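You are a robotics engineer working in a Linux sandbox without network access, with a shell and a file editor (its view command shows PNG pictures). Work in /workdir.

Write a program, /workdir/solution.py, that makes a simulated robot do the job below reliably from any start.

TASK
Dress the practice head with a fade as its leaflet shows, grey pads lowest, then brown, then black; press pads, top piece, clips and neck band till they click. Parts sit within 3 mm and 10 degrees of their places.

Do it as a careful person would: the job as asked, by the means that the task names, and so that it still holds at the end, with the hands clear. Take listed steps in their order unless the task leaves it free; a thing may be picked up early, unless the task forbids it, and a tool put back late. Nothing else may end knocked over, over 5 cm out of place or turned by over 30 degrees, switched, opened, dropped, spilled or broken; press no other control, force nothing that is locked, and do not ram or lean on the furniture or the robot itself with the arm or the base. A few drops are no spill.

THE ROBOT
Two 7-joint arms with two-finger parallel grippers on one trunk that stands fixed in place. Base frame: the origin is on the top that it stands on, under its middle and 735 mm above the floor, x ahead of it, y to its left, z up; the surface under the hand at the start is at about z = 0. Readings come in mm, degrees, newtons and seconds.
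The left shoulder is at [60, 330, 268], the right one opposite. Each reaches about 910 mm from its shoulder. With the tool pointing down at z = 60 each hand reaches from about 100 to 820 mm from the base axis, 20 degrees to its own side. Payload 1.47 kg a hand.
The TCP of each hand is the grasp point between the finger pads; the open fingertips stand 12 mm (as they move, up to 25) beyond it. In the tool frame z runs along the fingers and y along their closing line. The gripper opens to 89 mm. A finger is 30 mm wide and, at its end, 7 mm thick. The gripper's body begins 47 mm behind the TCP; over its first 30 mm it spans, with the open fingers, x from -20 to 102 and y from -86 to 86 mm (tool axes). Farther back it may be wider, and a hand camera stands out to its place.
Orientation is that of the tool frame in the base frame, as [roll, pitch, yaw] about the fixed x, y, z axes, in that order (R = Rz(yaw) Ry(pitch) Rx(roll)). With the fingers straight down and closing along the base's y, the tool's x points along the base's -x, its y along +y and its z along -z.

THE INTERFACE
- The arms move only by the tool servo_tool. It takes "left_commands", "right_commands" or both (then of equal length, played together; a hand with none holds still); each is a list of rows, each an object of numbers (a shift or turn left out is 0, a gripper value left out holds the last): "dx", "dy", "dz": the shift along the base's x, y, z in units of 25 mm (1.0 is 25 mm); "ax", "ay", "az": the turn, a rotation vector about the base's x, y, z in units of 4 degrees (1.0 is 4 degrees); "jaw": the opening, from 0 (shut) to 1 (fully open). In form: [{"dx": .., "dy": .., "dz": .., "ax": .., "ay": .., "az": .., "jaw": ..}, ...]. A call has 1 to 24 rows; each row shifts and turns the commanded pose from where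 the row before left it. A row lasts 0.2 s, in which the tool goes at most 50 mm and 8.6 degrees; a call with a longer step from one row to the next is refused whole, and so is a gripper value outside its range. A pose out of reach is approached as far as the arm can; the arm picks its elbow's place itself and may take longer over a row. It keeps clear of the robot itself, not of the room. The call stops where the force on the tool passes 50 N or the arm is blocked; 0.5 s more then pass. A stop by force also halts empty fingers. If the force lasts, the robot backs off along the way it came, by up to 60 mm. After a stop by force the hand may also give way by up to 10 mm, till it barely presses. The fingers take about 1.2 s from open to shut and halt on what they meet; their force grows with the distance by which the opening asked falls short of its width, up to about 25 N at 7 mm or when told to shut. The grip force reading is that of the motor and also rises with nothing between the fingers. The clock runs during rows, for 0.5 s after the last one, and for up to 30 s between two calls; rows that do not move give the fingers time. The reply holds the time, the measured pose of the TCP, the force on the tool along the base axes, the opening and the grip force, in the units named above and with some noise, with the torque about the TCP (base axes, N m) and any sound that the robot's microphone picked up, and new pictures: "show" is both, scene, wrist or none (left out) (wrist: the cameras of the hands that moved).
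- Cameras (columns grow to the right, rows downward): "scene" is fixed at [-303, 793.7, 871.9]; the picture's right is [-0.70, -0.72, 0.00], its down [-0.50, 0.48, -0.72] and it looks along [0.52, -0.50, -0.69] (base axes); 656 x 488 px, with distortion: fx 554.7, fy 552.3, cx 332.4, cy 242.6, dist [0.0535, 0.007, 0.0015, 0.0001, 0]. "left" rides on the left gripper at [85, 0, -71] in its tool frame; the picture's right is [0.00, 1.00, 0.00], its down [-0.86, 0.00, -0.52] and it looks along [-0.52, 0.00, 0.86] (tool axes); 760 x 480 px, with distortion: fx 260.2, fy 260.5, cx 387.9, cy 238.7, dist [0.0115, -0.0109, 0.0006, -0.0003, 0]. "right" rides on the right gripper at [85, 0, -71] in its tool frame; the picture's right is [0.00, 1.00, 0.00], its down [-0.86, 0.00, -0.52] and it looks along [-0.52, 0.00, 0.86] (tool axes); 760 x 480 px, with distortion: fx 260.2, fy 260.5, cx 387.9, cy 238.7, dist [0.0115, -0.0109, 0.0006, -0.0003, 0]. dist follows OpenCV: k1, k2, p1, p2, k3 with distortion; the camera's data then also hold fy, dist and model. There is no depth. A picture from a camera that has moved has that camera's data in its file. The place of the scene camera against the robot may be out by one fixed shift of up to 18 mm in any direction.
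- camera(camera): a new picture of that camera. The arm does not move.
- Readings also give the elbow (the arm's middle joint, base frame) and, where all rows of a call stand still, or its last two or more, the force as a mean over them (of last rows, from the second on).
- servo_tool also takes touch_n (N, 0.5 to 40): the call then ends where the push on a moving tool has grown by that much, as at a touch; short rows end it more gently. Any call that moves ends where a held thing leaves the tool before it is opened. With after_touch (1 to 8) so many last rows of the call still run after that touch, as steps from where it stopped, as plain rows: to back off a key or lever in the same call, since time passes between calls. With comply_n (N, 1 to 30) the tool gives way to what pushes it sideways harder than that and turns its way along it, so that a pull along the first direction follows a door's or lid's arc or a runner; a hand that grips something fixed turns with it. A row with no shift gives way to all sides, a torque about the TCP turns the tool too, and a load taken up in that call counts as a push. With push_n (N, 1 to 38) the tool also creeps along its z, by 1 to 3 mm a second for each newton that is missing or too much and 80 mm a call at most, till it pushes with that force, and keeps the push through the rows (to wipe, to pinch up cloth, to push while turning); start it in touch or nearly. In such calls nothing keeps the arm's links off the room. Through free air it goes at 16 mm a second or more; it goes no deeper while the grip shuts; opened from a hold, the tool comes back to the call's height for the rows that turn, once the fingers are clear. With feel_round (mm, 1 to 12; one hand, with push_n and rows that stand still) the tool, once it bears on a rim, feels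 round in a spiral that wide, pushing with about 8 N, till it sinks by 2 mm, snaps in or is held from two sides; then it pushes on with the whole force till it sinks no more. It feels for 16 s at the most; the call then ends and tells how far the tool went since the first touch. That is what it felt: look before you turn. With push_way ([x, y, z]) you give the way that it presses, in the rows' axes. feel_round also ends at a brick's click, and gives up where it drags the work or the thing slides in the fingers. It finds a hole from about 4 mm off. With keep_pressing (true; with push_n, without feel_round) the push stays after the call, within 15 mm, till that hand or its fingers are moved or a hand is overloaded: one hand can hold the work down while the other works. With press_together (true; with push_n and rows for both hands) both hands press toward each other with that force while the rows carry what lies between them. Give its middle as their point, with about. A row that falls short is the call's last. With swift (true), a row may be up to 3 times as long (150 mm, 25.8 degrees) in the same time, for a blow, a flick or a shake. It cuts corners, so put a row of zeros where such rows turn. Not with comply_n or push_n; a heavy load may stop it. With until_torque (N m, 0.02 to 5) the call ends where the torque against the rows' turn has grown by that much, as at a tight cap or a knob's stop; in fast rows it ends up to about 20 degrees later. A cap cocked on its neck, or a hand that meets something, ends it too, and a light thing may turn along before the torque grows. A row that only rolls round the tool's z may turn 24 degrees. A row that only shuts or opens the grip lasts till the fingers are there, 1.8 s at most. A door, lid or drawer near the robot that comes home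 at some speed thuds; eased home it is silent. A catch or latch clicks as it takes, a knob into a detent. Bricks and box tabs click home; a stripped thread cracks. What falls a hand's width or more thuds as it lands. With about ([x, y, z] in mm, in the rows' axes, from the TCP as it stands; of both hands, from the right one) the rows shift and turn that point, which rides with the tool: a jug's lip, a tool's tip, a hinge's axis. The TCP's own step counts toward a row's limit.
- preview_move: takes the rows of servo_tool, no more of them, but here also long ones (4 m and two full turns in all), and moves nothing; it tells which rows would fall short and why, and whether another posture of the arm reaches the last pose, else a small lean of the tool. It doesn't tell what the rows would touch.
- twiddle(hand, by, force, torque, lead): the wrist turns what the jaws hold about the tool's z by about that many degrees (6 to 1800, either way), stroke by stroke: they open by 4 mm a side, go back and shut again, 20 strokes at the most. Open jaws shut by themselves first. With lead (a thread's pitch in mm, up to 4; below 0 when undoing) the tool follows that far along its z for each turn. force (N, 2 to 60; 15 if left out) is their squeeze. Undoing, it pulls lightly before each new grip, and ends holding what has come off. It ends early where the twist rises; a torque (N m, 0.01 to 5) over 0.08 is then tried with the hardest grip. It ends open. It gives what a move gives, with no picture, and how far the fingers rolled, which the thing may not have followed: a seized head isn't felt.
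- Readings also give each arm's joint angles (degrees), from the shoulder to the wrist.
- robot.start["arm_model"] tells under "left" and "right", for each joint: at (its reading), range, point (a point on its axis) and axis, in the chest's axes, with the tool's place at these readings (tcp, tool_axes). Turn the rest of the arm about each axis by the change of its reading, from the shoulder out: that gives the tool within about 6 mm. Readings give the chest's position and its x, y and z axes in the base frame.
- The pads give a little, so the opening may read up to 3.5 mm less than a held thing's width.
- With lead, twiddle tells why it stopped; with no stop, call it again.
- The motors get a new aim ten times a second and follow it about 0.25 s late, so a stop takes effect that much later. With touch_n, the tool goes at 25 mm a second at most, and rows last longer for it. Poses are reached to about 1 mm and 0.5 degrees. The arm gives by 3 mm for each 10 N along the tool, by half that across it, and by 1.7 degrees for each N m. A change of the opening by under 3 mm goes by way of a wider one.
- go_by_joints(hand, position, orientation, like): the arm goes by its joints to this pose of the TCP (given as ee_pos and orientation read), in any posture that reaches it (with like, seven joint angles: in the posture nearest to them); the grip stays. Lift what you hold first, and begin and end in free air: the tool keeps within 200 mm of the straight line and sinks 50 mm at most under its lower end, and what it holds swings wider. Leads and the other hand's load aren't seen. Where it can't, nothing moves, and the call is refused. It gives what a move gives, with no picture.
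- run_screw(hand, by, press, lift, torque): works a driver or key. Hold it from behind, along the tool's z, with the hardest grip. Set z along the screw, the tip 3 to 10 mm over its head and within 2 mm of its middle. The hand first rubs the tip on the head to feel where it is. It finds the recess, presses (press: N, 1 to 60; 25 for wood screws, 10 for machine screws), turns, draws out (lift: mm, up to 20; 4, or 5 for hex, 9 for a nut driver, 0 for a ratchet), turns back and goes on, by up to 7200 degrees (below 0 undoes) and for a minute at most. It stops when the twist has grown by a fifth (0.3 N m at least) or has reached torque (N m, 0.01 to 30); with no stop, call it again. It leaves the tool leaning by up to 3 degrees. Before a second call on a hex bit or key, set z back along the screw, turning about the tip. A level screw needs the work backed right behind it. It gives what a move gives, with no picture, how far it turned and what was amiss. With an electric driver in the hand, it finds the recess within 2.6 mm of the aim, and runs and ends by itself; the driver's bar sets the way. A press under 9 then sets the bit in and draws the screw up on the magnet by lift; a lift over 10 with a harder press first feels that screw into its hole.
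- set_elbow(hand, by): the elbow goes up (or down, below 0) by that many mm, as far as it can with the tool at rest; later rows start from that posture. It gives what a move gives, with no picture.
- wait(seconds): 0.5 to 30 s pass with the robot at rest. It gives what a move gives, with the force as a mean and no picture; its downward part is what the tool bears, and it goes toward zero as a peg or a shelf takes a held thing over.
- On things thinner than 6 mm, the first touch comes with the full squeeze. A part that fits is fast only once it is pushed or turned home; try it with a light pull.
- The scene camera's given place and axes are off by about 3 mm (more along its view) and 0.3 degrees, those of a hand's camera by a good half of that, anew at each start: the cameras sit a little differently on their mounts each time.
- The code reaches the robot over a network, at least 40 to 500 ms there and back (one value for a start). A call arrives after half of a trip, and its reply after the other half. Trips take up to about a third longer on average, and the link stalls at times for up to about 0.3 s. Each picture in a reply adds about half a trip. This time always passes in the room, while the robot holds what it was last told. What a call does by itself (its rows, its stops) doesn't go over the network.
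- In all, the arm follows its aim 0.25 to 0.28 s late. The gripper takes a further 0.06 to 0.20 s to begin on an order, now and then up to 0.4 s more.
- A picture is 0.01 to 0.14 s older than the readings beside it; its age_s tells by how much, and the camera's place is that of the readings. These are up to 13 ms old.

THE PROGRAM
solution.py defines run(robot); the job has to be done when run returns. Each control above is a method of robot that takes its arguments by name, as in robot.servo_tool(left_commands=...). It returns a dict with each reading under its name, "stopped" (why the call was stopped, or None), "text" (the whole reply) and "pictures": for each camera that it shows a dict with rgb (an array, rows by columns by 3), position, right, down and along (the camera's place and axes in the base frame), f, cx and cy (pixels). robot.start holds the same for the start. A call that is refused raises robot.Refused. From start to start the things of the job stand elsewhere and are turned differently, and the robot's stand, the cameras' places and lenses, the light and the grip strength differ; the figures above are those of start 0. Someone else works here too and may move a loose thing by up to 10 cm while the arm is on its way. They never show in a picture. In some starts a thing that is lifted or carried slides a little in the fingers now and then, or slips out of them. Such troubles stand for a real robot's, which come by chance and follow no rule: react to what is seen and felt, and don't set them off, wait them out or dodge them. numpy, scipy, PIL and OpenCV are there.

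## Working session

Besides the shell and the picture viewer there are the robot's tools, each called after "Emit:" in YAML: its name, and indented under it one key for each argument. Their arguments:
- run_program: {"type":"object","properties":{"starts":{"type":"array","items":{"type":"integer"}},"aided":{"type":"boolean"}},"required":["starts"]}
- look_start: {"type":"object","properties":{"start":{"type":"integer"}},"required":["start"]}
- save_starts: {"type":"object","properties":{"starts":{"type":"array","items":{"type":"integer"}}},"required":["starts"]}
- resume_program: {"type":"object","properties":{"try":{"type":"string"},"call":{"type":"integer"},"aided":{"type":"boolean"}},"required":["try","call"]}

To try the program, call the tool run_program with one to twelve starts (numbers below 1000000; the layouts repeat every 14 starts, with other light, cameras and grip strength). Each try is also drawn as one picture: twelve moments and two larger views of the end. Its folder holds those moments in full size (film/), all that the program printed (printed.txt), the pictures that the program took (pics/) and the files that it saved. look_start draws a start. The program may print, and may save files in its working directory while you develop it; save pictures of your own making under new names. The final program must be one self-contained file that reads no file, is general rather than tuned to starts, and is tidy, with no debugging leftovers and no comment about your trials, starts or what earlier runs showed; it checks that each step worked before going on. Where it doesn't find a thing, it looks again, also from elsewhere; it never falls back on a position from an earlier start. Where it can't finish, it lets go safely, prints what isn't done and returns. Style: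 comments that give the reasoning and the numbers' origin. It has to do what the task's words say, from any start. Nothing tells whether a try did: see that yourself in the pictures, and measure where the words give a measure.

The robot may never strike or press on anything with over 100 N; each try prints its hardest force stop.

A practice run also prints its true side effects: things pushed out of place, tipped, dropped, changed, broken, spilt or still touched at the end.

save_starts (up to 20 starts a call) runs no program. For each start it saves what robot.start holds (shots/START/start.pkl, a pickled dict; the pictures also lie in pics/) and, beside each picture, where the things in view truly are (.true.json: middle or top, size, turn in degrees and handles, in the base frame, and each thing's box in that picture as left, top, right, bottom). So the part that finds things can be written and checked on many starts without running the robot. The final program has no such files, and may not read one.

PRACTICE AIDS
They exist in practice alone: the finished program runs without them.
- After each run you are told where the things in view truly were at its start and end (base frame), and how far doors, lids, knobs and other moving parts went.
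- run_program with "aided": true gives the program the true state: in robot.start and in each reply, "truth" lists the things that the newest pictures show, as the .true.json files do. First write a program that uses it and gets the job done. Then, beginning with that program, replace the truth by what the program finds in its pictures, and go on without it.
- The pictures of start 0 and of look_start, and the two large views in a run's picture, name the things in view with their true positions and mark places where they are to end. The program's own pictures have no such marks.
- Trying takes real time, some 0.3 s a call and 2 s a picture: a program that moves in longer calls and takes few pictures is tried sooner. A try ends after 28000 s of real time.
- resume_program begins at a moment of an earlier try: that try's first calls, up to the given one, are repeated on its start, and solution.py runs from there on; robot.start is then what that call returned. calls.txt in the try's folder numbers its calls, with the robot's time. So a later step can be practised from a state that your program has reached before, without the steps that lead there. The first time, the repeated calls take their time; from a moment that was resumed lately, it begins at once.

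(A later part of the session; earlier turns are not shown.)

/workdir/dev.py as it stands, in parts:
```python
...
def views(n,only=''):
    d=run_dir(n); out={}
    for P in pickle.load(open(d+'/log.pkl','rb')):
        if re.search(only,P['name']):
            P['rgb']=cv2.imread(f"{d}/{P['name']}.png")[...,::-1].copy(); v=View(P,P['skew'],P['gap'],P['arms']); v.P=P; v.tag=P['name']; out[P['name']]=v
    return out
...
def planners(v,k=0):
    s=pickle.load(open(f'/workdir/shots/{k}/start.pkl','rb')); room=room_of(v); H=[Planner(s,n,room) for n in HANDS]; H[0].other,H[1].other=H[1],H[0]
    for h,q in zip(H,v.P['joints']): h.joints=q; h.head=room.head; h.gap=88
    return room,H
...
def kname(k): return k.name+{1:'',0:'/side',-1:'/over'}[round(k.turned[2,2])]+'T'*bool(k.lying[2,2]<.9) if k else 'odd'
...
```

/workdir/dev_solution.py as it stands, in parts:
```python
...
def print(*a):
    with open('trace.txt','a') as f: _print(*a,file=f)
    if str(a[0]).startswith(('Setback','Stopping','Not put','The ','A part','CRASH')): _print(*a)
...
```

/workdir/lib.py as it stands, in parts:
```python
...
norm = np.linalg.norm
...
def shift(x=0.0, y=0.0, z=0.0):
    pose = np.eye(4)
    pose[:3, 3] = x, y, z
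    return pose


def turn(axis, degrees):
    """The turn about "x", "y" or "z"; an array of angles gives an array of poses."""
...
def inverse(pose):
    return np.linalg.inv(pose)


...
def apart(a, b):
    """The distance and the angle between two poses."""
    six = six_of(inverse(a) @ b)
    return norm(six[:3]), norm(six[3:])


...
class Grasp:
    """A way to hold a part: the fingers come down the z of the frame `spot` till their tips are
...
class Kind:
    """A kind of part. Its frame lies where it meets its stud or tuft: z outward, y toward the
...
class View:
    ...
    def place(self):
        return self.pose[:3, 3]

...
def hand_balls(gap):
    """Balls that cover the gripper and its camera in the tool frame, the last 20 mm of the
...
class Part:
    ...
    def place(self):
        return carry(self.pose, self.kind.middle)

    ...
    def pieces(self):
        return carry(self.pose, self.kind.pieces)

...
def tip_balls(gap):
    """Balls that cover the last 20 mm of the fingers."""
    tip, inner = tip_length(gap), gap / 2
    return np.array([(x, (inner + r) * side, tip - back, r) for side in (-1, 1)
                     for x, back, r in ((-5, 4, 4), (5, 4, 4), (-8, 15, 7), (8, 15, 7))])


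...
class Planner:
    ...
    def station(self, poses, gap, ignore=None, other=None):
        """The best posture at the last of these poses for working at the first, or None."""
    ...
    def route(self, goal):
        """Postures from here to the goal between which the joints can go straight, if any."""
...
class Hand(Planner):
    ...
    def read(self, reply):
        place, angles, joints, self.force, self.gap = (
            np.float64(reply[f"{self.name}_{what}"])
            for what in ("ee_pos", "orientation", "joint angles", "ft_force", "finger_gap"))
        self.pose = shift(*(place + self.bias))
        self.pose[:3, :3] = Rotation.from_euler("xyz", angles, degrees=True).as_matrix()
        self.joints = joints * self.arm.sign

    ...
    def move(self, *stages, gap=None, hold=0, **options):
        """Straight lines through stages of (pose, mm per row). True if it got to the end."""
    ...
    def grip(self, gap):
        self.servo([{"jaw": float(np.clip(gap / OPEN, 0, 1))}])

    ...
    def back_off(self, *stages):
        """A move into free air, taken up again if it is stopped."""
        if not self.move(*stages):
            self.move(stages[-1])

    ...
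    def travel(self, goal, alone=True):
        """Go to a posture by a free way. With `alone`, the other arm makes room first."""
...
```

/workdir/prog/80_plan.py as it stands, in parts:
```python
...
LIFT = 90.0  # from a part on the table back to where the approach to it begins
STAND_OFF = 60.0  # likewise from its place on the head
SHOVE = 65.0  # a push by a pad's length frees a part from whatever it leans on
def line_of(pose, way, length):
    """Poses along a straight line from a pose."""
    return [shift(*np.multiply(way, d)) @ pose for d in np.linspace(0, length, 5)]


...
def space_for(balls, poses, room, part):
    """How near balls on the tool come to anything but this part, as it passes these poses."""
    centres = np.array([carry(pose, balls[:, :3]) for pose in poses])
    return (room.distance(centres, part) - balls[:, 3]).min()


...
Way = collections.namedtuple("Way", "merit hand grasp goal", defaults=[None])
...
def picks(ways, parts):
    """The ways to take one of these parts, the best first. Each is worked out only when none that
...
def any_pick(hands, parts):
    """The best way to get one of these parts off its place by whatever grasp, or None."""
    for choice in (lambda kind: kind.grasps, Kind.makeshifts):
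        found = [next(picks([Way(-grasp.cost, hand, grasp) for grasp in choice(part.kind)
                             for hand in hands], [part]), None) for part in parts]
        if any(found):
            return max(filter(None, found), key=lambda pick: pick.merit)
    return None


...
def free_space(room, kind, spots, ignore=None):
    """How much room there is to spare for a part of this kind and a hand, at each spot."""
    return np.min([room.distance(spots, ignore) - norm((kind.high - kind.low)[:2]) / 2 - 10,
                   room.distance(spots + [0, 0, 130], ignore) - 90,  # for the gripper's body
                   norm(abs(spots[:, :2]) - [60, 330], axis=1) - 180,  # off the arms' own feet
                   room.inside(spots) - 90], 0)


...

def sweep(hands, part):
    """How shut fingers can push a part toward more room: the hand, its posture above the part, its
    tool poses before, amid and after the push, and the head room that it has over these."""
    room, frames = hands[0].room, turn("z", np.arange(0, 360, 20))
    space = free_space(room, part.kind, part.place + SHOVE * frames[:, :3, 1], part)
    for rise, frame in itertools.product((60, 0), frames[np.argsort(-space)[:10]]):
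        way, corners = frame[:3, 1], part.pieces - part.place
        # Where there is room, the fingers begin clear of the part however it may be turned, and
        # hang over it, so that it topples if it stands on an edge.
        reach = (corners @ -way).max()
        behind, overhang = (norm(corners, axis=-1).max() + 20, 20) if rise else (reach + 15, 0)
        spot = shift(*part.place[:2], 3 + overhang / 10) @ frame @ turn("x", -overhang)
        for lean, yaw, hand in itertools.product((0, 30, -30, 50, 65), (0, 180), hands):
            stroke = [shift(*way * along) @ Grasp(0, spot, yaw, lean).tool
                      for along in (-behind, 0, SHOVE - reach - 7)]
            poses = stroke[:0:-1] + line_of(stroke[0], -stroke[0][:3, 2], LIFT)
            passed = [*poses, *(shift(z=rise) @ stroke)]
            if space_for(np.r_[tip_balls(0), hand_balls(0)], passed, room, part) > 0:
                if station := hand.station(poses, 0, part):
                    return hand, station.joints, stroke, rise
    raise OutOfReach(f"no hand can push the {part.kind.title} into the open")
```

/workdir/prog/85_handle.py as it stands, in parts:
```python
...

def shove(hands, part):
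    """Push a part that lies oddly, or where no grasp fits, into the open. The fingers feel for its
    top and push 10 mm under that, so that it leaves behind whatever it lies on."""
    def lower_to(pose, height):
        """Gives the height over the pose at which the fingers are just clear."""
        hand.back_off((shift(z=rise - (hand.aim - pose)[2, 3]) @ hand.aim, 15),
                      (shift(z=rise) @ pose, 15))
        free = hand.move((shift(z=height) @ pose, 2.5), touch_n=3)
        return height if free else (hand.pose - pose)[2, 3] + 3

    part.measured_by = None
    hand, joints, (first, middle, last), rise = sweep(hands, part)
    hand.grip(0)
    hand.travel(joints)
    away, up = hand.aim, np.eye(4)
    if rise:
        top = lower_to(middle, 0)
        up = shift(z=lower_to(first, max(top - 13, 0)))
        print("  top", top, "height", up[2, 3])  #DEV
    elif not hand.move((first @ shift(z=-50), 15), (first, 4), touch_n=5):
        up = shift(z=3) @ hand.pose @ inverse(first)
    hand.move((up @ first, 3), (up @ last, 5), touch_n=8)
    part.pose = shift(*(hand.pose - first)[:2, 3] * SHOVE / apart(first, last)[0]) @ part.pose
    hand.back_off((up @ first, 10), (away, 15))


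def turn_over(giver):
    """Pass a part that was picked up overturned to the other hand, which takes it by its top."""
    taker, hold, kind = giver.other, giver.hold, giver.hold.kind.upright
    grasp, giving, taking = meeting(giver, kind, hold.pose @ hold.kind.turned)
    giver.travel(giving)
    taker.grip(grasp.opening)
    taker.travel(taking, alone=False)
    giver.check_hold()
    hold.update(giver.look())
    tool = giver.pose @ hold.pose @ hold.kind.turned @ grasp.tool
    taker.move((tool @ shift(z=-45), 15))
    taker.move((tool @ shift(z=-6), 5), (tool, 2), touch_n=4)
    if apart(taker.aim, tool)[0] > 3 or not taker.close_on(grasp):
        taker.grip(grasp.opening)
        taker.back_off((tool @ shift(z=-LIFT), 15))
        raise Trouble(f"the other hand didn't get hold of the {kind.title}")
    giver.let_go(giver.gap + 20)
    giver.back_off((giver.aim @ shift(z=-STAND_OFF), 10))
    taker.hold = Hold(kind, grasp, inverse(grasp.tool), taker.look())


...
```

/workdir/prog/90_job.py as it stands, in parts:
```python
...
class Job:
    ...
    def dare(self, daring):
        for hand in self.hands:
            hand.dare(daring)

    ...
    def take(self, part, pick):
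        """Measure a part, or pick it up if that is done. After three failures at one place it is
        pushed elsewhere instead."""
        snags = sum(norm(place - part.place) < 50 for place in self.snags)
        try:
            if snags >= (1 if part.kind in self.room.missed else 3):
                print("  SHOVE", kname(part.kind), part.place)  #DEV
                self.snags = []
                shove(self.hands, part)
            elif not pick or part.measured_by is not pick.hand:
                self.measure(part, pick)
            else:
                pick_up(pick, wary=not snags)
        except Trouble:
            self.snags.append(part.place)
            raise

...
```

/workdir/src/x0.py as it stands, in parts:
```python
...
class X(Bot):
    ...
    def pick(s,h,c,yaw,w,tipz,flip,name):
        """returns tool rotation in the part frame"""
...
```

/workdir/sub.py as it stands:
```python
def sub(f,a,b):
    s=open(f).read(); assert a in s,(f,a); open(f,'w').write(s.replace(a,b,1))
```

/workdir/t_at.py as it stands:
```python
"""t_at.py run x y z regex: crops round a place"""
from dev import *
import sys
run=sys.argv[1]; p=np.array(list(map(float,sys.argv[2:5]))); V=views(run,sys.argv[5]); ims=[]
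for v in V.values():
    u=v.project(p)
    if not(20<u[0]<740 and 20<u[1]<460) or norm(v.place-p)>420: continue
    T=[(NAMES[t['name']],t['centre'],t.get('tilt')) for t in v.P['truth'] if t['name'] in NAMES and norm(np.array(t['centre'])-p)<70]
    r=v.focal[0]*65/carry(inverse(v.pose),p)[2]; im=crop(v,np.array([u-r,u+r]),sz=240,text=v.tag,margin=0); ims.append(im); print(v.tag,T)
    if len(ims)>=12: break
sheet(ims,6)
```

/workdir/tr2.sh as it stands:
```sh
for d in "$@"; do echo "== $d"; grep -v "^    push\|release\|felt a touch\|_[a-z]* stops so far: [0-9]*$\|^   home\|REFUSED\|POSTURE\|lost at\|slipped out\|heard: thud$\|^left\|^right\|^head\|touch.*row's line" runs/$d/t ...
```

```bash
cd /workdir; sh tr2.sh 027_start29 | head -150
```

```text
== 027_start29
 seen grey [ 26.9 635.6 7.6] -161 ov 0.89 fit 0.79 lead 0.32 moved 2 0 ERR [ 1.2 -0.2] -0 017_measure
grey left direct w 43 lean 0 merit -23 [ 26.9 635.6 7.6] #17
 haul (-15, -10, 8)
The test drops the grey pad over the head at [258. 537. 216.] tilt 61 call 28
 seen grey [400.6 238.7 7.6] -172 ov 0.89 fit 0.69 lead 0.20 moved 1 2 ERR [ 1.3 -1.1] -0 040_measure
grey left direct w 43 lean 0 merit -37 [400.6 238.7 7.6] #40
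 haul (-22, -10, 11)
 slid [ 1.3 0.2 -4.7 -9.4 0.5 1. ] 0.22 0.02 45 054_carry_to
 haul (-18, -18, 3)
 slid [ 1.6 0.2 -5. -8.7 0.8 1.6] 0.15 0.15 45 056_carry_to
!the grey pad has slid too deep into the fingers.
 aside -25.0 -25.0 [218.8 -1.2 4.2 0.6 1.5 135. ]
 haul (-25, -4, 19)
 seen grey [218.7 0.4 7.6] 136 ov 0.88 fit 0.88 lead 0.29 moved 1 1 ERR [1.2 0.4] -0 074_measure
grey left direct w 43 lean 0 merit -29 [218.7 0.4 7.6] #74
 haul (-31, -10, 19)
 seen grey [ 76.5 528.3 7.6] -11 ov 0.88 fit 0.79 lead 0.26 moved 1 0 ERR [-0.6 -0.1] 0 109_measure
grey left direct w 43 lean 24 merit -58 [ 76.5 528.3 7.6] #109
 haul (-28, -22, 9)
 slid [ 0.9 0.1 -1.8 3.7 0.1 1.6] 0.53 0.33 50 121_carry_to
The test drops the grey pad over the head at [259. 447. 235.] tilt 49 call 122
 seen grey/over [140.8 568.3 7.9] -5 ov 0.82 fit 0.82 lead 0.29 moved 0 0 ERR [-0.3 1. ] 180 129_measure
grey/over left RELAY w 43 lean 0 merit -11 [140.8 568.3 7.9] #129
 meeting -14 58
 slid [ 0.4 0.2 5.7 -3.8 1.1 -0.6] 0.78 -0.25 19 149_turn_over
 aside -20.0 -20.0 [220. -1.7 4.2 0. 2. 180. ]
 haul (-13, 0, 10)
 # 162 servo_tool stopped in row 3 (right hand): the held thing left the tool; the commanded pose is now the measured one
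 seen grey/over [216.4 -62.8 7.9] -8 ov 0.82 fit 0.82 lead 0.34 moved 2 1 ERR [-0.6 -0.1] 180 174_measure
grey/over left RELAY w 43 lean 0 merit -0 [216.4 -62.8 7.9] #174
 meeting -15 58
 aside -20.0 -20.0 [220. -1.7 4.2 0. 2. 180. ]
 haul (-12, 0, 10)
 seen grey [219.4 1.4 7.6] 180 ov 0.91 fit 0.83 lead 0.27 moved 1 0 ERR [0.6 0.4] -0 214_measure
grey left direct w 43 lean -36 merit -49 [219.4 1.4 7.6] #214
 gap 0.0 43
 short 6.35544258880362e-14 gap 0.0
!the fingers didn't get hold of the grey pad.
grey left direct w 43 lean -24 merit -66 [219.4 1.4 7.6] #223
!the grey pad didn't show clearly where it was expected.
 seen grey [172.5 -56.7 7.6] -179 ov 0.90 fit 0.87 lead 0.33 moved 0 0 ERR [ 1.5 -0.5] -0 229_measure
grey left direct w 43 lean -36 merit -49 [172.5 -56.7 7.6] #229
 haul (-28, -13, 15)
 seen grey [193.4 403.7 7.6] 87 ov 0.62 fit 0.47 lead 0.06 moved 24 130 ERR [17.1 10.2] 110 255_measure
!no hand can get at the grey pad.
 seen grey [203.7 388.9 7.6] -20 ov 0.73 fit 0.66 lead 0.22 moved 2 7 ERR [-0.4 2.6] 3 271_measure
!no hand can get at the grey pad.
grey left RELAY w 58 lean -12 merit -87 [202.4 387.6 7.6] #278
!the left arm found no way.
 SHOVE grey [202.4 387.6 7.6]
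!no hand can push the grey pad into the open.
grey left RELAY w 58 lean -12 merit -87 [202.4 387.6 7.6] #308
!the left arm found no way.
grey left RELAY w 58 lean -12 merit -87 [202.4 387.6 7.6] #331
!the left arm found no way.
 SHOVE grey [202.4 387.6 7.6]
!no hand can push the grey pad into the open.
grey left RELAY w 58 lean -12 merit -87 [202.4 387.6 7.6] #347
 seen grey [198.7 391.3 7.6] -23 ov 0.70 fit 0.57 lead 0.16 moved 5 0 ERR [-6. 2.9] 0 375_measure
!no hand can get at the grey pad.
grey left RELAY w 58 lean -12 merit -88 [198.7 391.3 7.6] #375
 SHOVE grey [198.7 391.3 7.6]
!no hand can push the grey pad into the open.
grey left RELAY w 58 lean -12 merit -88 [198.7 391.3 7.6] #375
!the left arm found no way.
!no hand can get at the grey pad.
grey right RELAY w 43 lean 54 merit -106 [203. 388. 7.6] #405
 SHOVE grey [203. 388. 7.6]
!no hand can push the grey pad into the open.
The test SKIPS grey pad dev
 seen brown [252.6 595.7 9.9] 117 ov 0.88 fit 0.44 lead 1.00 moved 3 0 ERR [1.3 1. ] -1 409_measure
brown left direct w 47 lean 0 merit -13 [252.6 595.7 9.9] #409
 haul (-10, -6, 6)
 seen brown [411.9 845.7 9.9] 95 ov 0.91 fit 0.45 lead 1.00 moved 3 1 ERR [0.8 1. ] 0 435_measure
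brown left direct w 47 lean -12 merit -28 [411.9 845.7 9.9] #435
 haul (-18, -7, 13)
The test drops the brown pad over the head at [317. 446. 276.] tilt 22 call 447
 seen brown [318.1 323. 9.9] 18 ov 0.85 fit 0.54 lead 1.00 moved 1 0 ERR [-0.8 0.2] 1 455_measure
brown left RELAY w 63 lean -36 merit -22 [318.1 323. 9.9] #455
 confirm [0.6, 0.09, 0.58, 0.92] 460_pick_up
 aside -18.0 -18.0 [220. 0. 5. 0. 0. 90.]
 haul (-3, -1, 9)
 slid [-1. -0.2 -2.1 -3.5 -0.6 2.7] 0.52 0.06 62 466_put_down
 seen brown [220.7 0.6 9.9] 90 ov 0.86 fit 0.49 lead 1.00 moved 1 0 ERR [0.6 0.3] -0 473_measure
brown left direct w 47 lean -12 merit -28 [220.7 0.6 9.9] #473
 haul (-20, -7, 14)
 slid [-1.4 -0. 0.3 -0.1 -4.5 0.3] 0.26 0.13 59 484_carry_to
 haul (-10, -10, 3)
!no hand can get at the brown pad.
 seen brown/over [158.9 381.7 9.9] 111 ov 0.77 fit 0.48 lead 1.00 moved 8 8 ERR [ 3.8 -0.3] 180 509_measure
 seen brown/over [160.3 366.2 9.9] 7 ov 0.78 fit 0.32 lead 1.00 moved 16 104 ERR [ -1. -11.7] 76 514_measure
brown/over left RELAY w 47 lean -12 merit -74 [160.3 366.2 9.9] #514
 confirm [0.58, 0.05, 0.17, 2.22] 524_pick_up
 # 525 servo_tool left hand out of reach, approached as far as the arm can: row 4 (row 4: the arm would meet the robot's body; sho
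 short 33.485550935013826 gap 69.7
!the fingers didn't get hold of the brown pad.
 seen brown/over [153. 380.8 9.9] 131 ov 0.84 fit 0.28 lead 1.00 moved 16 125 ERR [6.7 3.4] -160 529_measure
brown/over left RELAY w 63 lean -12 merit -93 [153. 380.8 9.9] #529
 # 537 servo_tool left hand out of reach, approached as far as the arm can: row 3 (row 3: the arm would meet the robot's body; sho
 short 41.17288256426701 gap 88.4
!the fingers didn't get hold of the brown pad.
brown/over left RELAY w 63 lean -18 merit -102 [153. 380.8 9.9] #539
 SHOVE brown/over [153. 380.8 9.9]
!no hand can push the brown pad into the open.
 seen brown/over [156.6 367.5 9.9] -179 ov 0.79 fit 0.46 lead 1.00 moved 14 50 ERR [ 3.6 10.4] -110 541_measure
brown/over left RELAY w 47 lean -12 merit -68 [156.6 367.5 9.9] #541
 # 548 servo_tool left hand out of reach, approached as far as the arm can: row 2 (row 2: the arm would meet the robot's body; sho
 short 46.3934758535566 gap 60.0
!the fingers didn't get hold of the brown pad.
 seen brown/over [153.5 379.3 9.9] 124 ov 0.84 fit 0.43 lead 1.00 moved 12 57 ERR [4.7 4.7] -167 553_measure
!no hand can get at the brown pad.
brown/over right RELAY w 47 lean 60 merit -74 [158.1 375.5 9.9] #558
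 SHOVE brown/over [158.1 375.5 9.9]
!no hand can push the brown pad into the open.
 seen brown/over [159.9 380.6 9.9] 111 ov 0.78 fit 0.55 lead 1.00 moved 5 21 ERR [ 2.5 -0.9] -180 566_measure
 seen brown/over [163.1 367.4 9.9] 5 ov 0.78 fit 0.31 lead 1.00 moved 14 106 ERR [ 2.2 -10.9] 74 571_measure
brown/over left RELAY w 47 lean -12 merit -71 [163.1 367.4 9.9] #571
 confirm [0.59, 0.07, 0.13, 0.07] 579_pick_up
 # 580 servo_tool left hand out of reach, approached as far as the arm can: row 8 (row 8: the arm would meet the robot's body; sho
 short 15.87717203557431 gap 69.8
!the fingers didn't get hold of the brown pad.
 seen brown/over [151.8 378.7 9.9] 131 ov 0.83 fit 0.35 lead 1.00 moved 16 127 ERR [6. 4.2] -160 584_measure
brown/over left RELAY w 63 lean -18 merit -94 [151.8 378.7 9.9] #584
 # 592 servo_tool left hand out of reach, approached as far as the arm can: row 4 (row 4: the arm would meet the robot's body; sho
 short 35.37763885043549 gap 88.3
!the fingers didn't get hold of the brown pad.
 SHOVE brown/over [151.8 378.7 9.9]
!no hand can push the brown pad into the open.
 seen brown/over [154.2 365.8 9.9] 5 ov 0.78 fit 0.47 lead 1.00 moved 13 126 ERR [ -5.8 -10.7] 74 597_measure
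brown/over left RELAY w 47 lean -18 merit -84 [154.2 365.8 9.9] #597
 # 604 servo_tool left hand out of reach, approached as far as the arm can: row 2 (row 2: the arm would meet the robot's body; sho
 short 44.70812475205218 gap 69.8
!the fingers didn't get hold of the brown pad.
!no hand can get at the brown pad.
brown/over right RELAY w 47 lean 50 merit -68 [162.8 372.2 9.9] #610
 SHOVE brown/over [162.8 372.2 9.9]
!no hand can push the brown pad into the open.
The test SKIPS brown pad dev
 seen black [339.5 700.7 10.3] -125 ov 0.85 fit 0.52 lead 0.19 moved 1 2 ERR [ 0.9 -2.3] -1 614_measure
black left direct w 48.5 lean 0 merit -11 [339.5 700.7 10.3] #614
 haul (-10, -5, 8)
The test drops the black pad over the head at [401. 534. 268.] tilt 34 call 625
 seen black [254.6 833.8 10.3] -69 ov 0.87 fit 0.49 lead 0.13 moved 1 3 ERR [-1.3 -0.9] -3 634_measure
black left direct w 48.5 lean 0 merit -13 [254.6 833.8 10.3] #634
 haul (-11, -5, 11)
 seen black [291.1 136.8 10.3] -99 ov 0.84 fit 0.49 lead 0.15 moved 0 0 ERR [ 0.3 -0.7] 0 662_measure
black left direct w 48.5 lean 0 merit -28 [291.1 136.8 10.3] #662
 haul (-20, -5, 11)
 haul (-13, -5, 7)
```

```bash
cd /workdir && sh tr2.sh 027_start29 | tail -n +151 | cut -c1-120 | grep -v "haul\|direct w"; python t_at.py 27.29 637 767 12 '^[678]'
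```

```text
The test drops the black pad over the head at [389. 446. 289.] tilt 5 call 675
 seen black [598.7 798.6 10.3] -94 ov 0.52 fit 0.26 lead 0.04 moved 40 12 ERR [-3.4 -3.2] 29 685_measure
!the black pad didn't show clearly where it was expected.
black left RELAY w 48.5 lean 12 merit -19 [598.7 798.6 10.3] #685
!the black pad didn't show clearly where it was expected.
 seen black/over [599.1 801. 10.7] -99 ov 0.60 fit 0.20 lead 0.02 moved 20 124 ERR [-5.5 -3.7] 24 696_measure
!the black pad didn't show clearly where it was expected.
black/over left RELAY w 62 lean 0 merit -18 [599.1 801. 10.7] #696
 SHOVE black/over [599.1 801. 10.7]
 top 45.39384259427007 height 32.39384259427007
 seen black [582.1 798. 10.3] 61 ov 0.59 fit 0.19 lead 0.01 moved 27 160 ERR [-0.2 7.1] 177 708_measure
!the black pad didn't show clearly where it was expected.
!the black pad didn't show clearly where it was expected.
 seen black [582.6 796.6 10.3] -134 ov 0.52 fit 0.21 lead 0.02 moved 26 141 ERR [ 2.6 -4.6] -18 722_measure
!the black pad didn't show clearly where it was expected.
 SHOVE black [582.6 796.6 10.3]
 top 43.99384259427006 height 30.993842594270063
 seen black [580.6 799.7 10.3] -105 ov 0.71 fit 0.34 lead 0.07 moved 34 30 ERR [-1.9 8.8] 3 735_measure
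 confirm [0.38, 0.0, 0.23, 1.19] 739_pick_up
 gap 20.6 48.5
 short 1.1368683772161603e-13 gap 20.6
!the fingers didn't get hold of the black pad.
!the black pad didn't show clearly where it was expected.
 seen black/over [583.7 801.9 10.7] -79 ov 0.60 fit 0.18 lead 0.04 moved 27 141 ERR [-7.8 -3.7] 25 762_measure
!the black pad didn't show clearly where it was expected.
black/over left RELAY w 48.5 lean 0 merit -13 [583.7 801.9 10.7] #762
 SHOVE black/over [583.7 801.9 10.7]
 top 43.99384259427006 height 30.993842594270063
black/over left RELAY w 48.5 lean 0 merit -11 [518.6 814.3 10.7] #770
!the black pad didn't show clearly where it was expected.
 seen black [568.1 793.8 10.3] -115 ov 0.63 fit 0.28 lead 0.05 moved 16 167 ERR [3.5 5.4] -15 784_measure
!the black pad didn't show clearly where it was expected.
!the black pad didn't show clearly where it was expected.
The test SKIPS black pad dev
!the black pad didn't show clearly where it was expected.
 seen black/over [559.6 805.9 10.7] -71 ov 0.61 fit 0.17 lead 0.03 moved 14 20 ERR [-8.3 -2.7] 29 806_measure
!the black pad didn't show clearly where it was expected.
black/over left RELAY w 62 lean 0 merit -12 [559.6 805.9 10.7] #806
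!the black pad didn't show clearly where it was expected.
 SHOVE black [563.2 803.8 10.3]
 top 44.99384259427006 height 31.993842594270063
!the black pad didn't show clearly where it was expected.
 seen black/over [549.8 812.6 10.7] -101 ov 0.52 fit 0.21 lead 0.09 moved 19 32 ERR [-3. 7.5] 9 839_measure
!the black pad didn't show clearly where it was expected.
black/over left RELAY w 48.5 lean 0 merit -12 [549.8 812.6 10.7] #839
!the black pad didn't show clearly where it was expected.
 SHOVE black [536. 840.6 10.3]
 top 0 height 0.0
!the black pad didn't show clearly where it was expected.
 seen black [558.2 789.5 10.3] -96 ov 0.82 fit 0.54 lead 0.17 moved 1 1 ERR [-0.5 -0.7] 0 865_measure
The test drops the black pad over the head at [400. 366. 255.] tilt 34 call 878
 seen black/over [336.5 143.1 10.7] -64 ov 0.85 fit 0.54 lead 0.21 moved 2 0 ERR [ 1.1 -2. ] -178 892_measure
black/over right RELAY w 62 lean 0 merit -1 [336.5 143.1 10.7] #892
 confirm [0.74, 0.06, 0.43, 5.23] 896_pick_up
!the black pad is no longer where it was.
 seen black/over [336.5 147.7 10.7] -65 ov 0.85 fit 0.49 lead 0.19 moved 5 1 ERR [-3.1 -0.1] -179 901_measure
black/over right RELAY w 62 lean 0 merit -1 [336.5 147.7 10.7] #901
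 confirm [0.69, 0.05, 0.45, 2.5] 905_pick_up
 meeting -13 48.5
 aside -20.0 -20.0 [220. 1.9 4.2 -0. -2. 180. ]
 seen black [218.7 -0.5 10.3] -178 ov 0.88 fit 0.61 lead 0.20 moved 2 2 ERR [1.4 0.6] 0 937_measure
 # 969 servo_tool the left tool went since the first touch: [-1.4, 3.8, -6.1] | heard: thud | stopped in row 3 (left han
 feel p=[ 6.2 -0.3 1.9] F=[-0.3 0.5 0.9] gap=48.6
 seen top [469.3 556.1 23.6] -82 ov 0.89 fit 0.65 lead 0.30 moved 1 2 ERR [-0.5 -0.1] -1 979_measure
top left RELAY w 50 lean -36 merit -35 [469.3 556.1 23.6] #979
 aside -21.0 -21.0 [229.9 -10.1 18. 6.1 -2.5 -45. ]
 seen top [241.6 0.4 23.6] -45 ov 0.91 fit 0.62 lead 0.30 moved 2 0 ERR [-0.5 1.1] -0 1000_measure
 seen orange [473.4 312.9 14.3] 101 ov 0.68 fit 0.83 lead 1.00 moved 3 1 ERR [-1. 0.8] -1 1024_measure
 seen pink [406.5 163.2 14.3] 35 ov 0.77 fit 0.94 lead 1.00 moved 1 0 ERR [-1.1 1. ] -0 1051_measure
 slid [-1.3 0.4 1. -0.1 0.2 -0.2] 0.46 0.4 12 1065_carry_to
The test drops the pink clip over the head at [502. 426. 279.] tilt 41 call 1066
 # 1067 servo_tool heard: thud, thud
!no pink clip is to be seen.
The test SKIPS pink clip no pink clip is to be seen
 seen band [130.7 158.6 28.3] 146 ov 0.90 fit 0.80 lead 1.00 moved 2 0 ERR [1.4 0.2] -1 1204_measure
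 gap 0.0 26
 short 2.0734733982992197e-14 gap 0.0
!the fingers didn't get hold of the neck band.
!the neck band didn't show clearly where it was expected.
 seen band/side [147.7 183.8 12.6] 147 ov 0.81 fit 0.84 lead 0.80 moved 2 0 ERR [ 1. -2.8] -1 1228_measure
band/side right RELAY w 7 lean 0 merit -2 [147.7 183.8 12.6] #1228
 meeting -12 26
 aside -20.0 -20.0 [220. 0. 51.9 0. 0. 180. ]
 seen band [220.6 0.7 28.3] 0 ov 0.96 fit 0.88 lead 1.00 moved 1 180 ERR [-0.4 0.7] -180 1262_measure
The test drops the neck band over the head at [239. 446. 183.] tilt 22 call 1279
 seen band/side [ 94.6 463.5 12.6] 108 ov 0.79 fit 0.64 lead 0.62 moved 26 33 ERR [12.7 -1.6] -148 1296_measure
band/side left RELAY w 7 lean 0 merit -27 [ 94.6 463.5 12.6] #1296
 # 1304 servo_tool stopped in row 6 (left hand): the held thing left the tool; the commanded pose is now the measured on
 seen band/side [ 92.5 468.9 12.6] 120 ov 0.69 fit 0.59 lead 0.58 moved 31 39 ERR [16. -4.1] -140 1313_measure
band/side left RELAY w 7 lean 0 merit -27 [ 92.5 468.9 12.6] #1313
 meeting -12 26
 slid [-0. -0.6 3.1 0.7 -1.9 -1.7] 0.44 0.38 25 1330_turn_over
 aside -19.0 -19.0 [220. 0. 51.9 0. 0. 45. ]
 slid [-3.9 1. -7.2 -3.3 -9.6 -1.3] 0.4 0.32 37 1345_put_down
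!the neck band touched something above the table.
 aside -15.0 -15.0 [360. 100. 51.9 0. 0. 45. ]
 slid [ 0.1 0.7 -3.2 -4.3 -8.3 -0.6] 0.41 0.32 37 1350_put_down
 seen band [354.2 107.6 28.3] 51 ov 0.91 fit 0.87 lead 1.00 moved 10 6 ERR [-0. 1.] 180 1362_measure
 # 1372 go_by_joints stopped (left hand): the held thing left the tool; the commanded pose is now the measured one
 seen band/over [298.2 45.1 28.3] 109 ov 0.93 fit 0.85 lead 1.00 moved 1 1 ERR [3.5 0.7] 0 1381_measure
band/over left RELAY w 26 lean 0 merit -0 [298.2 45.1 28.3] #1381
 meeting -12 26
 aside -21.0 -21.0 [220. 0. 51.9 0. 0. 180. ]
 slid [ 0.8 0.2 -0.1 0.5 -2.1 0.3] 0.83 0.77 37 1408_put_down
 seen band [216.8 0.8 28.3] 0 ov 0.96 fit 0.86 lead 1.00 moved 3 180 ERR [-1.2 0.8] -180 1420_measure
The head is dressed.
685_measure [('black', [602.0, 795.0, 22.0], 78)]
688_measure [('black', [602.0, 795.0, 22.0], 78)]
692_scan [('black', [602.0, 795.0, 22.0], 78)]
696_measure [('black', [602.0, 795.0, 22.0], 78)]
708_measure [('black', [588.0, 795.0, 22.0], 78)]
711_measure [('black', [588.0, 795.0, 22.0], 78)]
714_scan [('black', [588.0, 795.0, 22.0], 78)]
722_measure [('black', [588.0, 795.0, 22.0], 78)]
735_measure []
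739_pick_up []
746_measure [('black', [589.0, 795.0, 22.0], 78)]
750_scan [('black', [589.0, 795.0, 22.0], 78)]
```

View /workdir/v/a.jpg

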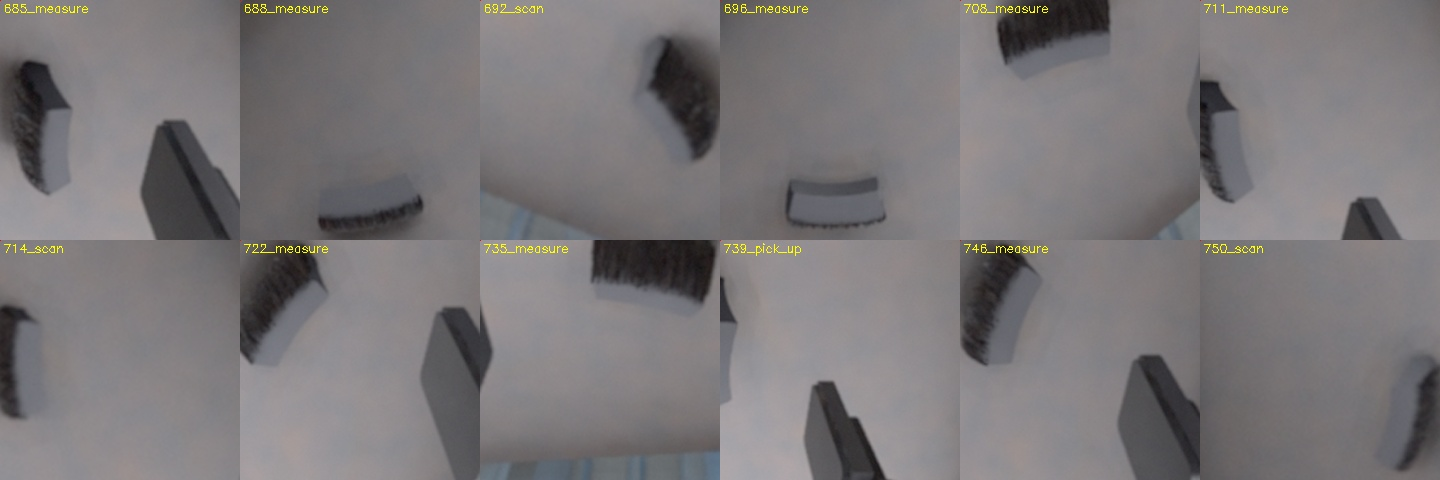

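```bash
cd /workdir && grep -n -A7 "SHOVE black" runs/027_start29/trace.txt | cut -c1-250 | head -50; grep -n -B8 -A8 "# 969" runs/027_start29/trace.txt | cut -c1-250; ls -l --time-style=full-iso runs/027_start29/*.png | awk '{print $7,$9}' | sed -n '1p;$p'
```

```text
326:  SHOVE black/over [599.1 801.   10.7]
327-  top 45.39384259427007 height 32.39384259427007
328-black/over left RELAY w 48.5 lean 0 cost 0 merit -12 [565.7 809.4  10.7] t 1400.0 call 704
329-  seen black [582.1 798.   10.3] 61 ov 0.59 fit 0.19 lead 0.01 moved 27 160 ERR [-0.2  7.1] 177 708_measure
330-Setback: the black pad didn't show clearly where it was expected.
331-black left direct w 48.5 lean 0 cost 0 merit -30 [582.1 798.   10.3] t 1408.7 call 708
332-Setback: the black pad didn't show clearly where it was expected.
333-black left direct w 48.5 lean 0 cost 0 merit -37 [584.8 824.   10.3] t 1423.3 call 718
--
337:  SHOVE black [582.6 796.6  10.3]
338-  top 43.99384259427006 height 30.993842594270063
339-black left direct w 48.5 lean 0 cost 0 merit -28 [546.3 803.4  10.3] t 1453.3 call 731
340-  seen black [580.6 799.7  10.3] -105 ov 0.71 fit 0.34 lead 0.07 moved 34 30 ERR [-1.9  8.8] 3 735_measure
341-black left direct w 48.5 lean 0 cost 0 merit -23 [580.6 799.7  10.3] t 1462.6 call 735
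342-  confirm [0.38, 0.0, 0.23, 1.19] 739_pick_up
343-  gap 20.6 48.5
344-  short 1.1368683772161603e-13 gap 20.6
--
352:  SHOVE black/over [583.7 801.9  10.7]
353-  top 43.99384259427006 height 30.993842594270063
354-black/over left RELAY w 48.5 lean 0 cost 0 merit -11 [518.6 814.3  10.7] t 1530.5 call 770
355-Setback: the black pad didn't show clearly where it was expected.
356-black left direct w 48.5 lean 0 cost 0 merit -29 [549.4 799.   10.3] t 1546.2 call 780
357-  seen black [568.1 793.8  10.3] -115 ov 0.63 fit 0.28 lead 0.05 moved 16 167 ERR [3.5 5.4] -15 784_measure
358-Setback: the black pad didn't show clearly where it was expected.
359-black left direct w 48.5 lean 0 cost 0 merit -29 [568.1 793.8  10.3] t 1553.2 call 784
--
370:  SHOVE black [563.2 803.8  10.3]
371-  top 44.99384259427006 height 31.993842594270063
372-black left direct w 48.5 lean 0 cost 0 merit -33 [523.8 827.1  10.3] t 1628.7 call 822
373-Setback: the black pad didn't show clearly where it was expected.
374-black left direct w 48.5 lean 0 cost 0 merit -33 [535.  809.6  10.3] t 1647.4 call 836
375-  seen black/over [549.8 812.6  10.7] -101 ov 0.52 fit 0.21 lead 0.09 moved 19 32 ERR [-3.   7.5] 9 839_measure
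376-Setback: the black pad didn't show clearly where it was expected.
377-black/over left RELAY w 48.5 lean 0 cost 0 merit -12 [549.8 812.6  10.7] t 1652.7 call 839
--
380:  SHOVE black [536.  840.6  10.3]
381-  top 0 height 0.0
382-black left direct w 48.5 lean 0 cost 0 merit -33 [472.1 828.8  10.3] t 1700.0 call 858
383-Setback: the black pad didn't show clearly where it was expected.
384-black left direct w 48.5 lean 0 cost 0 merit -32 [557.8 788.5  10.3] t 1709.1 call 862
385-  seen black [558.2 789.5  10.3] -96 ov 0.82 fit 0.54 lead 0.17 moved 1 1 ERR [-0.5 -0.7] 0 865_measure
386-black left direct w 48.5 lean 0 cost 0 merit -24 [558.2 789.5  10.3] t 1714.4 call 865
387-  haul (-21, -4, 14)
415-    push 13.6 0.4N fast 8 [ 0.5 -0.4] [-0.1 -0.1]
416-    push 13.1 3.2N fast 8 [ 0.7 -0.1] [-0.6  0.2]
417-    push 12.7 4.0N fast 8 [ 0.5 -0.2] [ 0.3 -0.9]
418-    push 12.2 4.7N fast 8 [ 1.1 -0.8] [ 0.3 -0.2]
419-    push 11.4 4.4N fast 8 [ 1.5 -1.1] [ 1.2 -2. ]
420-    push 10.7 5.5N fast 8 [ 1.5 -1.7] [1.  0.3]
421-    push 9.3 5.4N fast 8 [ 1.8 -1.5] [ 2.8 -2.3]
422-    push 7.9 4.5N fast 8 [ 2.2 -1.8] [ 2.1 -2. ]
423:    # 969 servo_tool the left tool went since the first touch: [-1.4, 3.8, -6.1] | heard: thud | stopped in row 3 (left hand): it sank and bears again, or is held from two sides; the commanded pose is now the measured one
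424-    feel p=[ 6.2 -0.3  1.9] F=[-0.3  0.5  0.9] gap=48.6
425-    release p=[ 6.2 -0.3  1.9] F=[-0.3  0.5  0.9] gap=48.6
426-    push 7.6 1.7N fast 9 [1.  0.7] [0.3 1.1]
427-   home 1.6
428-top left RELAY w 50 lean -36 cost 22 merit -41 [469.8 556.3  23.6] t 1917.5 call 975
429-  seen top [469.3 556.1  23.6] -82 ov 0.89 fit 0.65 lead 0.30 moved 1 2 ERR [-0.5 -0.1] -1 979_measure
430-top left RELAY w 50 lean -36 cost 22 merit -35 [469.3 556.1  23.6] t 1923.7 call 979
431-  aside -21.0 -21.0 [229.9 -10.1  18.    6.1  -2.5 -45. ]
03:30:35.080435417 runs/027_start29/000_left.png
00:00:00.000000000 runs/027_start29/film.png
```

```bash
cd /workdir && ls -l --time-style=full-iso -tr runs/027_start29/[0-9]*.png | awk '{print substr($7,1,8),$9}' | sed 's#runs/027_start29/##' | awk 'NR%9==1' | tr '\n' ';'; ls runs/027_start29/*.png | wc -l; for d in runs/026*; do ls -l --time-style=full-iso -tr $d/[0-9]*.png | awk '{print substr($7,1,8),$9}' | sed -n '1p;$p' | tr '\n' ' '; tail -1 $d/calls.txt; done; uptime
```

```text
03:30:35 000_left.png;03:32:12 024_pick_up.png;03:34:09 067_put_down.png;03:36:16 121_carry_to.png;03:38:57 178_pick_up.png;03:41:24 233_pick_up.png;03:45:55 405_scan.png;03:47:27 446_carry_to.png;03:48:47 486_carry_to.png;03:53:14 547_pick_up.png;03:58:30 603_pick_up.png;04:00:15 641_pick_up.png;04:01:52 688_measure.png;04:03:45 739_pick_up.png;04:05:14 784_measure.png;04:06:41 826_measure.png;04:08:14 865_measure.png;04:09:38 908_pick_up.png;04:12:00 979_measure.png;04:14:05 1024_measure.png;04:15:51 1072_scan.png;04:16:52 1104_scan.png;04:18:02 1138_scan.png;04:19:12 1172_scan.png;04:21:02 1221_scan.png;04:23:37 1271_pick_up.png;04:25:20 1317_pick_up.png;04:28:03 1376_scan.png;04:30:07 1429_pick_up.png;256
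02:58:52 runs/026_start23/000_left.png 03:22:35 runs/026_start23/538_set_on.png 544 1004.3 s go_by_joints
02:58:51 runs/026_start25/000_left.png 03:21:38 runs/026_start25/491_scan.png 490 1077.5 s go_by_joints
02:58:52 runs/026_start27/000_left.png 03:20:04 runs/026_start27/496_set_on.png 487 933.0 s go_by_joints
02:58:50 runs/026_start28/000_left.png 03:17:34 runs/026_start28/423_set_on.png 427 802.8 s go_by_joints
 04:32:49 up 13:05,  0 users,  load average: 0.19, 0.15, 0.12
```

```bash
cd /workdir && for d in runs/016* runs/018* runs/020* runs/025*; do ls -l --time-style=full-iso -tr $d/[0-9]*.png | awk '{print substr($7,1,8)}' | sed -n '1p;$p' | tr '\n' ' '; echo $d $(tail -1 $d/calls.txt); done
```

```text
20:24:09 20:39:02 runs/016_start15 404 822.5 s go_by_joints
20:24:11 20:34:50 runs/016_start4 314 572.7 s go_by_joints
20:24:35 20:38:42 runs/016_start5 394 791.0 s go_by_joints
20:24:12 20:39:39 runs/016_start6 449 805.2 s go_by_joints
20:24:12 20:40:30 runs/016_start7 442 902.9 s go_by_joints
20:24:38 20:30:16 runs/016_start8 169 332.8 s go_by_joints
21:03:57 21:19:56 runs/018_start10 460 850.1 s go_by_joints
21:03:59 21:09:42 runs/018_start12 152 309.7 s go_by_joints
21:03:57 21:18:27 runs/018_start13 428 767.7 s go_by_joints
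21:04:20 21:21:16 runs/018_start4 509 942.5 s go_by_joints
21:03:59 21:20:02 runs/018_start8 469 859.5 s go_by_joints
21:04:21 21:20:29 runs/018_start9 455 914.6 s go_by_joints
22:14:40 22:31:22 runs/020_start10 425 775.2 s go_by_joints
22:14:41 22:31:14 runs/020_start12 425 795.5 s go_by_joints
01:27:24 01:48:30 runs/025_start21 427 917.4 s go_by_joints
01:27:23 02:10:00 runs/025_start23 1047 1859.2 s go_by_joints
01:27:20 02:11:46 runs/025_start25 1008 2013.4 s go_by_joints
01:27:23 02:16:01 runs/025_start27 1141 2175.3 s go_by_joints
```

```bash
cd /workdir && ls runs/027_start29/ | grep -E "^(67|87|9[4-7])" | tr '\n' ' '; python - <<'EOF'
import cv2,glob,numpy as np
f=[glob.glob('/workdir/runs/027_start29/%s*'%n)[0] for n in ('87?_carry','95?_carry')]
cv2.imwrite('/workdir/v/a.jpg',np.hstack([cv2.imread(x) for x in f]))
EOF
```

```text
670_pick_up.png 674_carry_to.png 872_pick_up.png 877_carry_to.png 943_pick_up.png 946_pick_up.png 951_carry_to.png 954_set_on.png 979_measure.png 
```

View /workdir/v/a.jpg

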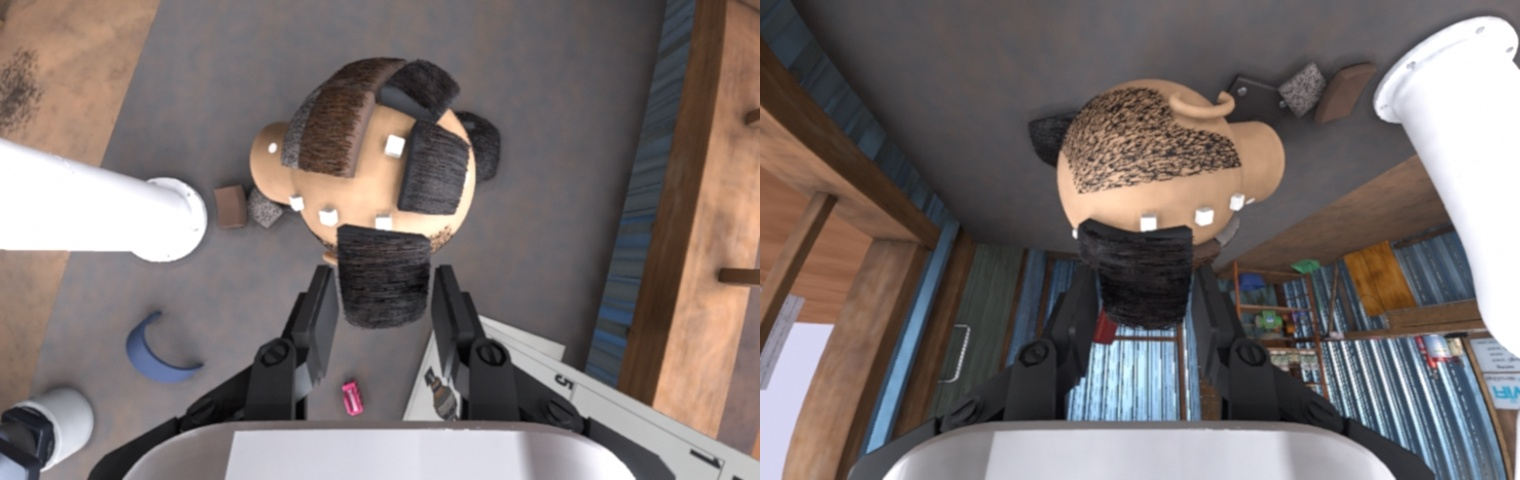

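```bash
cd /workdir && cat > /tmp/e1.py <<'EOF'
import sys; sys.path.insert(0,'/workdir')
from sub import sub
s=open('prog/80_plan.py').read()
i=s.index('def sweep(')
s=s[:i]+'''Sweep = collections.namedtuple("Sweep", "hand joints dragging first middle last")


def sweep(hands, part):
    """How shut fingers can move a part toward more room, or None. They push it if they can come
    down behind it however it may be turned; in a tight corner they drag it by its top."""
    room, frames = hands[0].room, turn("z", np.arange(0, 360, 20))
    space = free_space(room, part.kind, part.place + SHOVE * frames[:, :3, 1], part)
    corners, balls = part.pieces - part.place, np.r_[tip_balls(0), hand_balls(0)]
    for dragging, frame in itertools.product((False, True), frames[np.argsort(-space)[:10]]):
        way = frame[:3, 1]
        if dragging:
            height, stroke = part.pieces[..., 2].max(), (0, 0, SHOVE)
        else:
            behind, rear = -norm(corners, axis=-1).max() - 20, (corners @ way).min() - 7
            height, stroke = 3, (behind, 0, rear + SHOVE)
        for lean, yaw, hand in itertools.product((0, 30, -30, 50, 65), (0, 180), hands):
            middle = Grasp(0, shift(*part.place[:2], height) @ frame, yaw, lean).tool
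            first, _, last = low = [shift(*way * along) @ middle for along in stroke]
            poses = low[:0:-1] + line_of(first, -first[:3, 2], LIFT)
            high = shift(z=0 if dragging else STAND_OFF) @ low
            if space_for(balls, [*poses, *high], room, part) > 0:
                if station := hand.station(poses, 0, part):
                    return Sweep(hand, station.joints, dragging, first, middle, last)
    return None
'''
open('prog/80_plan.py','w').write(s)
s=open('prog/85_handle.py').read()
i=s.index('def shove('); j=s.index('def turn_over(')
s=s[:i]+'''def shove(part, plan):
    """Move a part that lies oddly, or where no grasp fits, into the open. To push it, the fingers
    feel for its top and go 10 mm lower: so it topples, or leaves behind what it lies on."""
    def come_down(pose, height):
        """Gives the height over the pose at which the fingers then are just clear."""
        hand.back_off((shift(z=STAND_OFF - (hand.aim - pose)[2, 3]) @ hand.aim, 15),
                      (shift(z=STAND_OFF) @ pose, 15))
        free = hand.move((shift(z=height) @ pose, 2.5), touch_n=3)
        return height if free else (hand.pose - pose)[2, 3] + 3

    hand, part.measured_by = plan.hand, None
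    hand.grip(0)
    hand.travel(plan.joints)
    away = hand.aim
    if plan.dragging:
        hand.move((plan.first @ shift(z=-40), 15))
        hand.move((plan.first @ shift(z=12), 2.5), touch_n=3)
        last = plan.last @ inverse(plan.first) @ hand.aim
        hand.move((last, 4), push_n=4, push_way=[0, 0, -1])
        hand.aim = hand.pose
        retreat = hand.pose @ shift(z=-30)
    else:
        top = come_down(plan.middle, 0) - 3
        up = shift(z=come_down(plan.first, max(top - 10, 0)))
        print("  top", top, "height", up[2, 3])  #DEV
        retreat = up @ plan.first
        hand.move((retreat, 3), (up @ plan.last, 5), touch_n=8)
    print("  shoved", plan.dragging, (hand.pose - plan.first)[:3, 3], (plan.last - plan.first)[:3, 3], hand.stopped)  #DEV
    share = SHOVE / apart(plan.first, plan.last)[0]
    part.pose = shift(*share * (hand.pose - plan.first)[:2, 3]) @ part.pose
    hand.back_off((retreat, 10), (away, 15))


'''+s[j:]
open('prog/85_handle.py','w').write(s)
sub('prog/90_job.py','''            if snags >= (1 if part.kind in self.room.missed else 3):
                print("  SHOVE", kname(part.kind), part.place)  #DEV
                self.snags = []
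                shove(self.hands, part)
''','''            if plan := snags >= patience and sweep(self.hands, part):
                print("  SHOVE", kname(part.kind), part.place)  #DEV
                self.snags = []
                shove(part, plan)
''')
sub('prog/90_job.py','''        try:
            if plan''','''        patience = 1 if part.kind in self.room.missed else 3
        try:
            if plan''')
sub('prog/80_plan.py','''    for choice in (lambda kind: kind.grasps, Kind.makeshifts):
        found = [next(picks([Way(-grasp.cost, hand, grasp) for grasp in choice(part.kind)
                             for hand in hands], [part]), None) for part in parts]
        if any(found):
            return max(filter(None, found), key=lambda pick: pick.merit)
    return None
''','''    found = []
    for choice in (lambda kind: kind.grasps, Kind.makeshifts):
        for part in parts:
            ways = [Way(-grasp.cost, hand, grasp) for grasp in choice(part.kind) for hand in hands]
            found += itertools.islice(picks(ways, [part]), 1)
        if any(pick.merit > -60 for pick in found):
            break
    return max(found, key=lambda pick: pick.merit, default=None)
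''')
EOF
python /tmp/e1.py; sh build.sh; cat > t_sweep.py <<'EOF'
from dev import *
import sys
run,num=sys.argv[1].split(':'); v=list(views(run,'^'+num).values())[0]
room,H=planners(v,int(run.split('.')[1])%14); p=min(room.parts,key=lambda p:norm(p.place[:2]-list(map(float,sys.argv[2:4]))))
print(kname(p.kind),p.place)
for d in (False,True):
    for h in H: h.dare(d); h.joints=h.rest
    t=time.time(); s=sweep(H,p); print(d,'t %.1f'%(time.time()-t),s and (s.hand.name,s.dragging,s.joints.round(),(s.last-s.first)[:3,3],s.first[:3,2]), s and len(s.hand.route(s.joints)))
    t=time.time(); k=any_pick(H,[p]); print('  pick t %.1f'%(time.time()-t),k and (k.hand.name,k.merit,k.grasp.lean,len(k.hand.route(k.station.joints))))
EOF
python t_sweep.py 27.29:409 202 388; python t_sweep.py 27.29:614 160 375
```

```text
grey [203.04 387.97   7.57]
False t 2.1 None None
  pick t 4.0 ('right', np.float64(-105.7401655450407), 54, 2)
True t 1.7 ('left', True, array([-141.,   49.,  117.,  162.,  163.,  -49.,  -81.]), array([ 64.01, -11.29,   0.  ]), array([ 0.09,  0.49, -0.87])) 3
  pick t 4.0 ('right', np.float64(-105.7401655450407), 54, 3)
brown/over [162.84 372.19   9.91]
False t 2.8 ('left', True, array([ 34.,  51., -74., 140.,  40., 109., 153.]), array([56.29, 32.5 ,  0.  ]), array([-0.45,  0.78, -0.42])) 3
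  pick t 12.0 None
True t 3.3 ('left', True, array([ 34.,  51., -74., 140.,  40., 109., 153.]), array([56.29, 32.5 ,  0.  ]), array([-0.45,  0.78, -0.42])) 2
  pick t 13.1 ('right', np.float64(-67.6610804648509), 54, 2)
```

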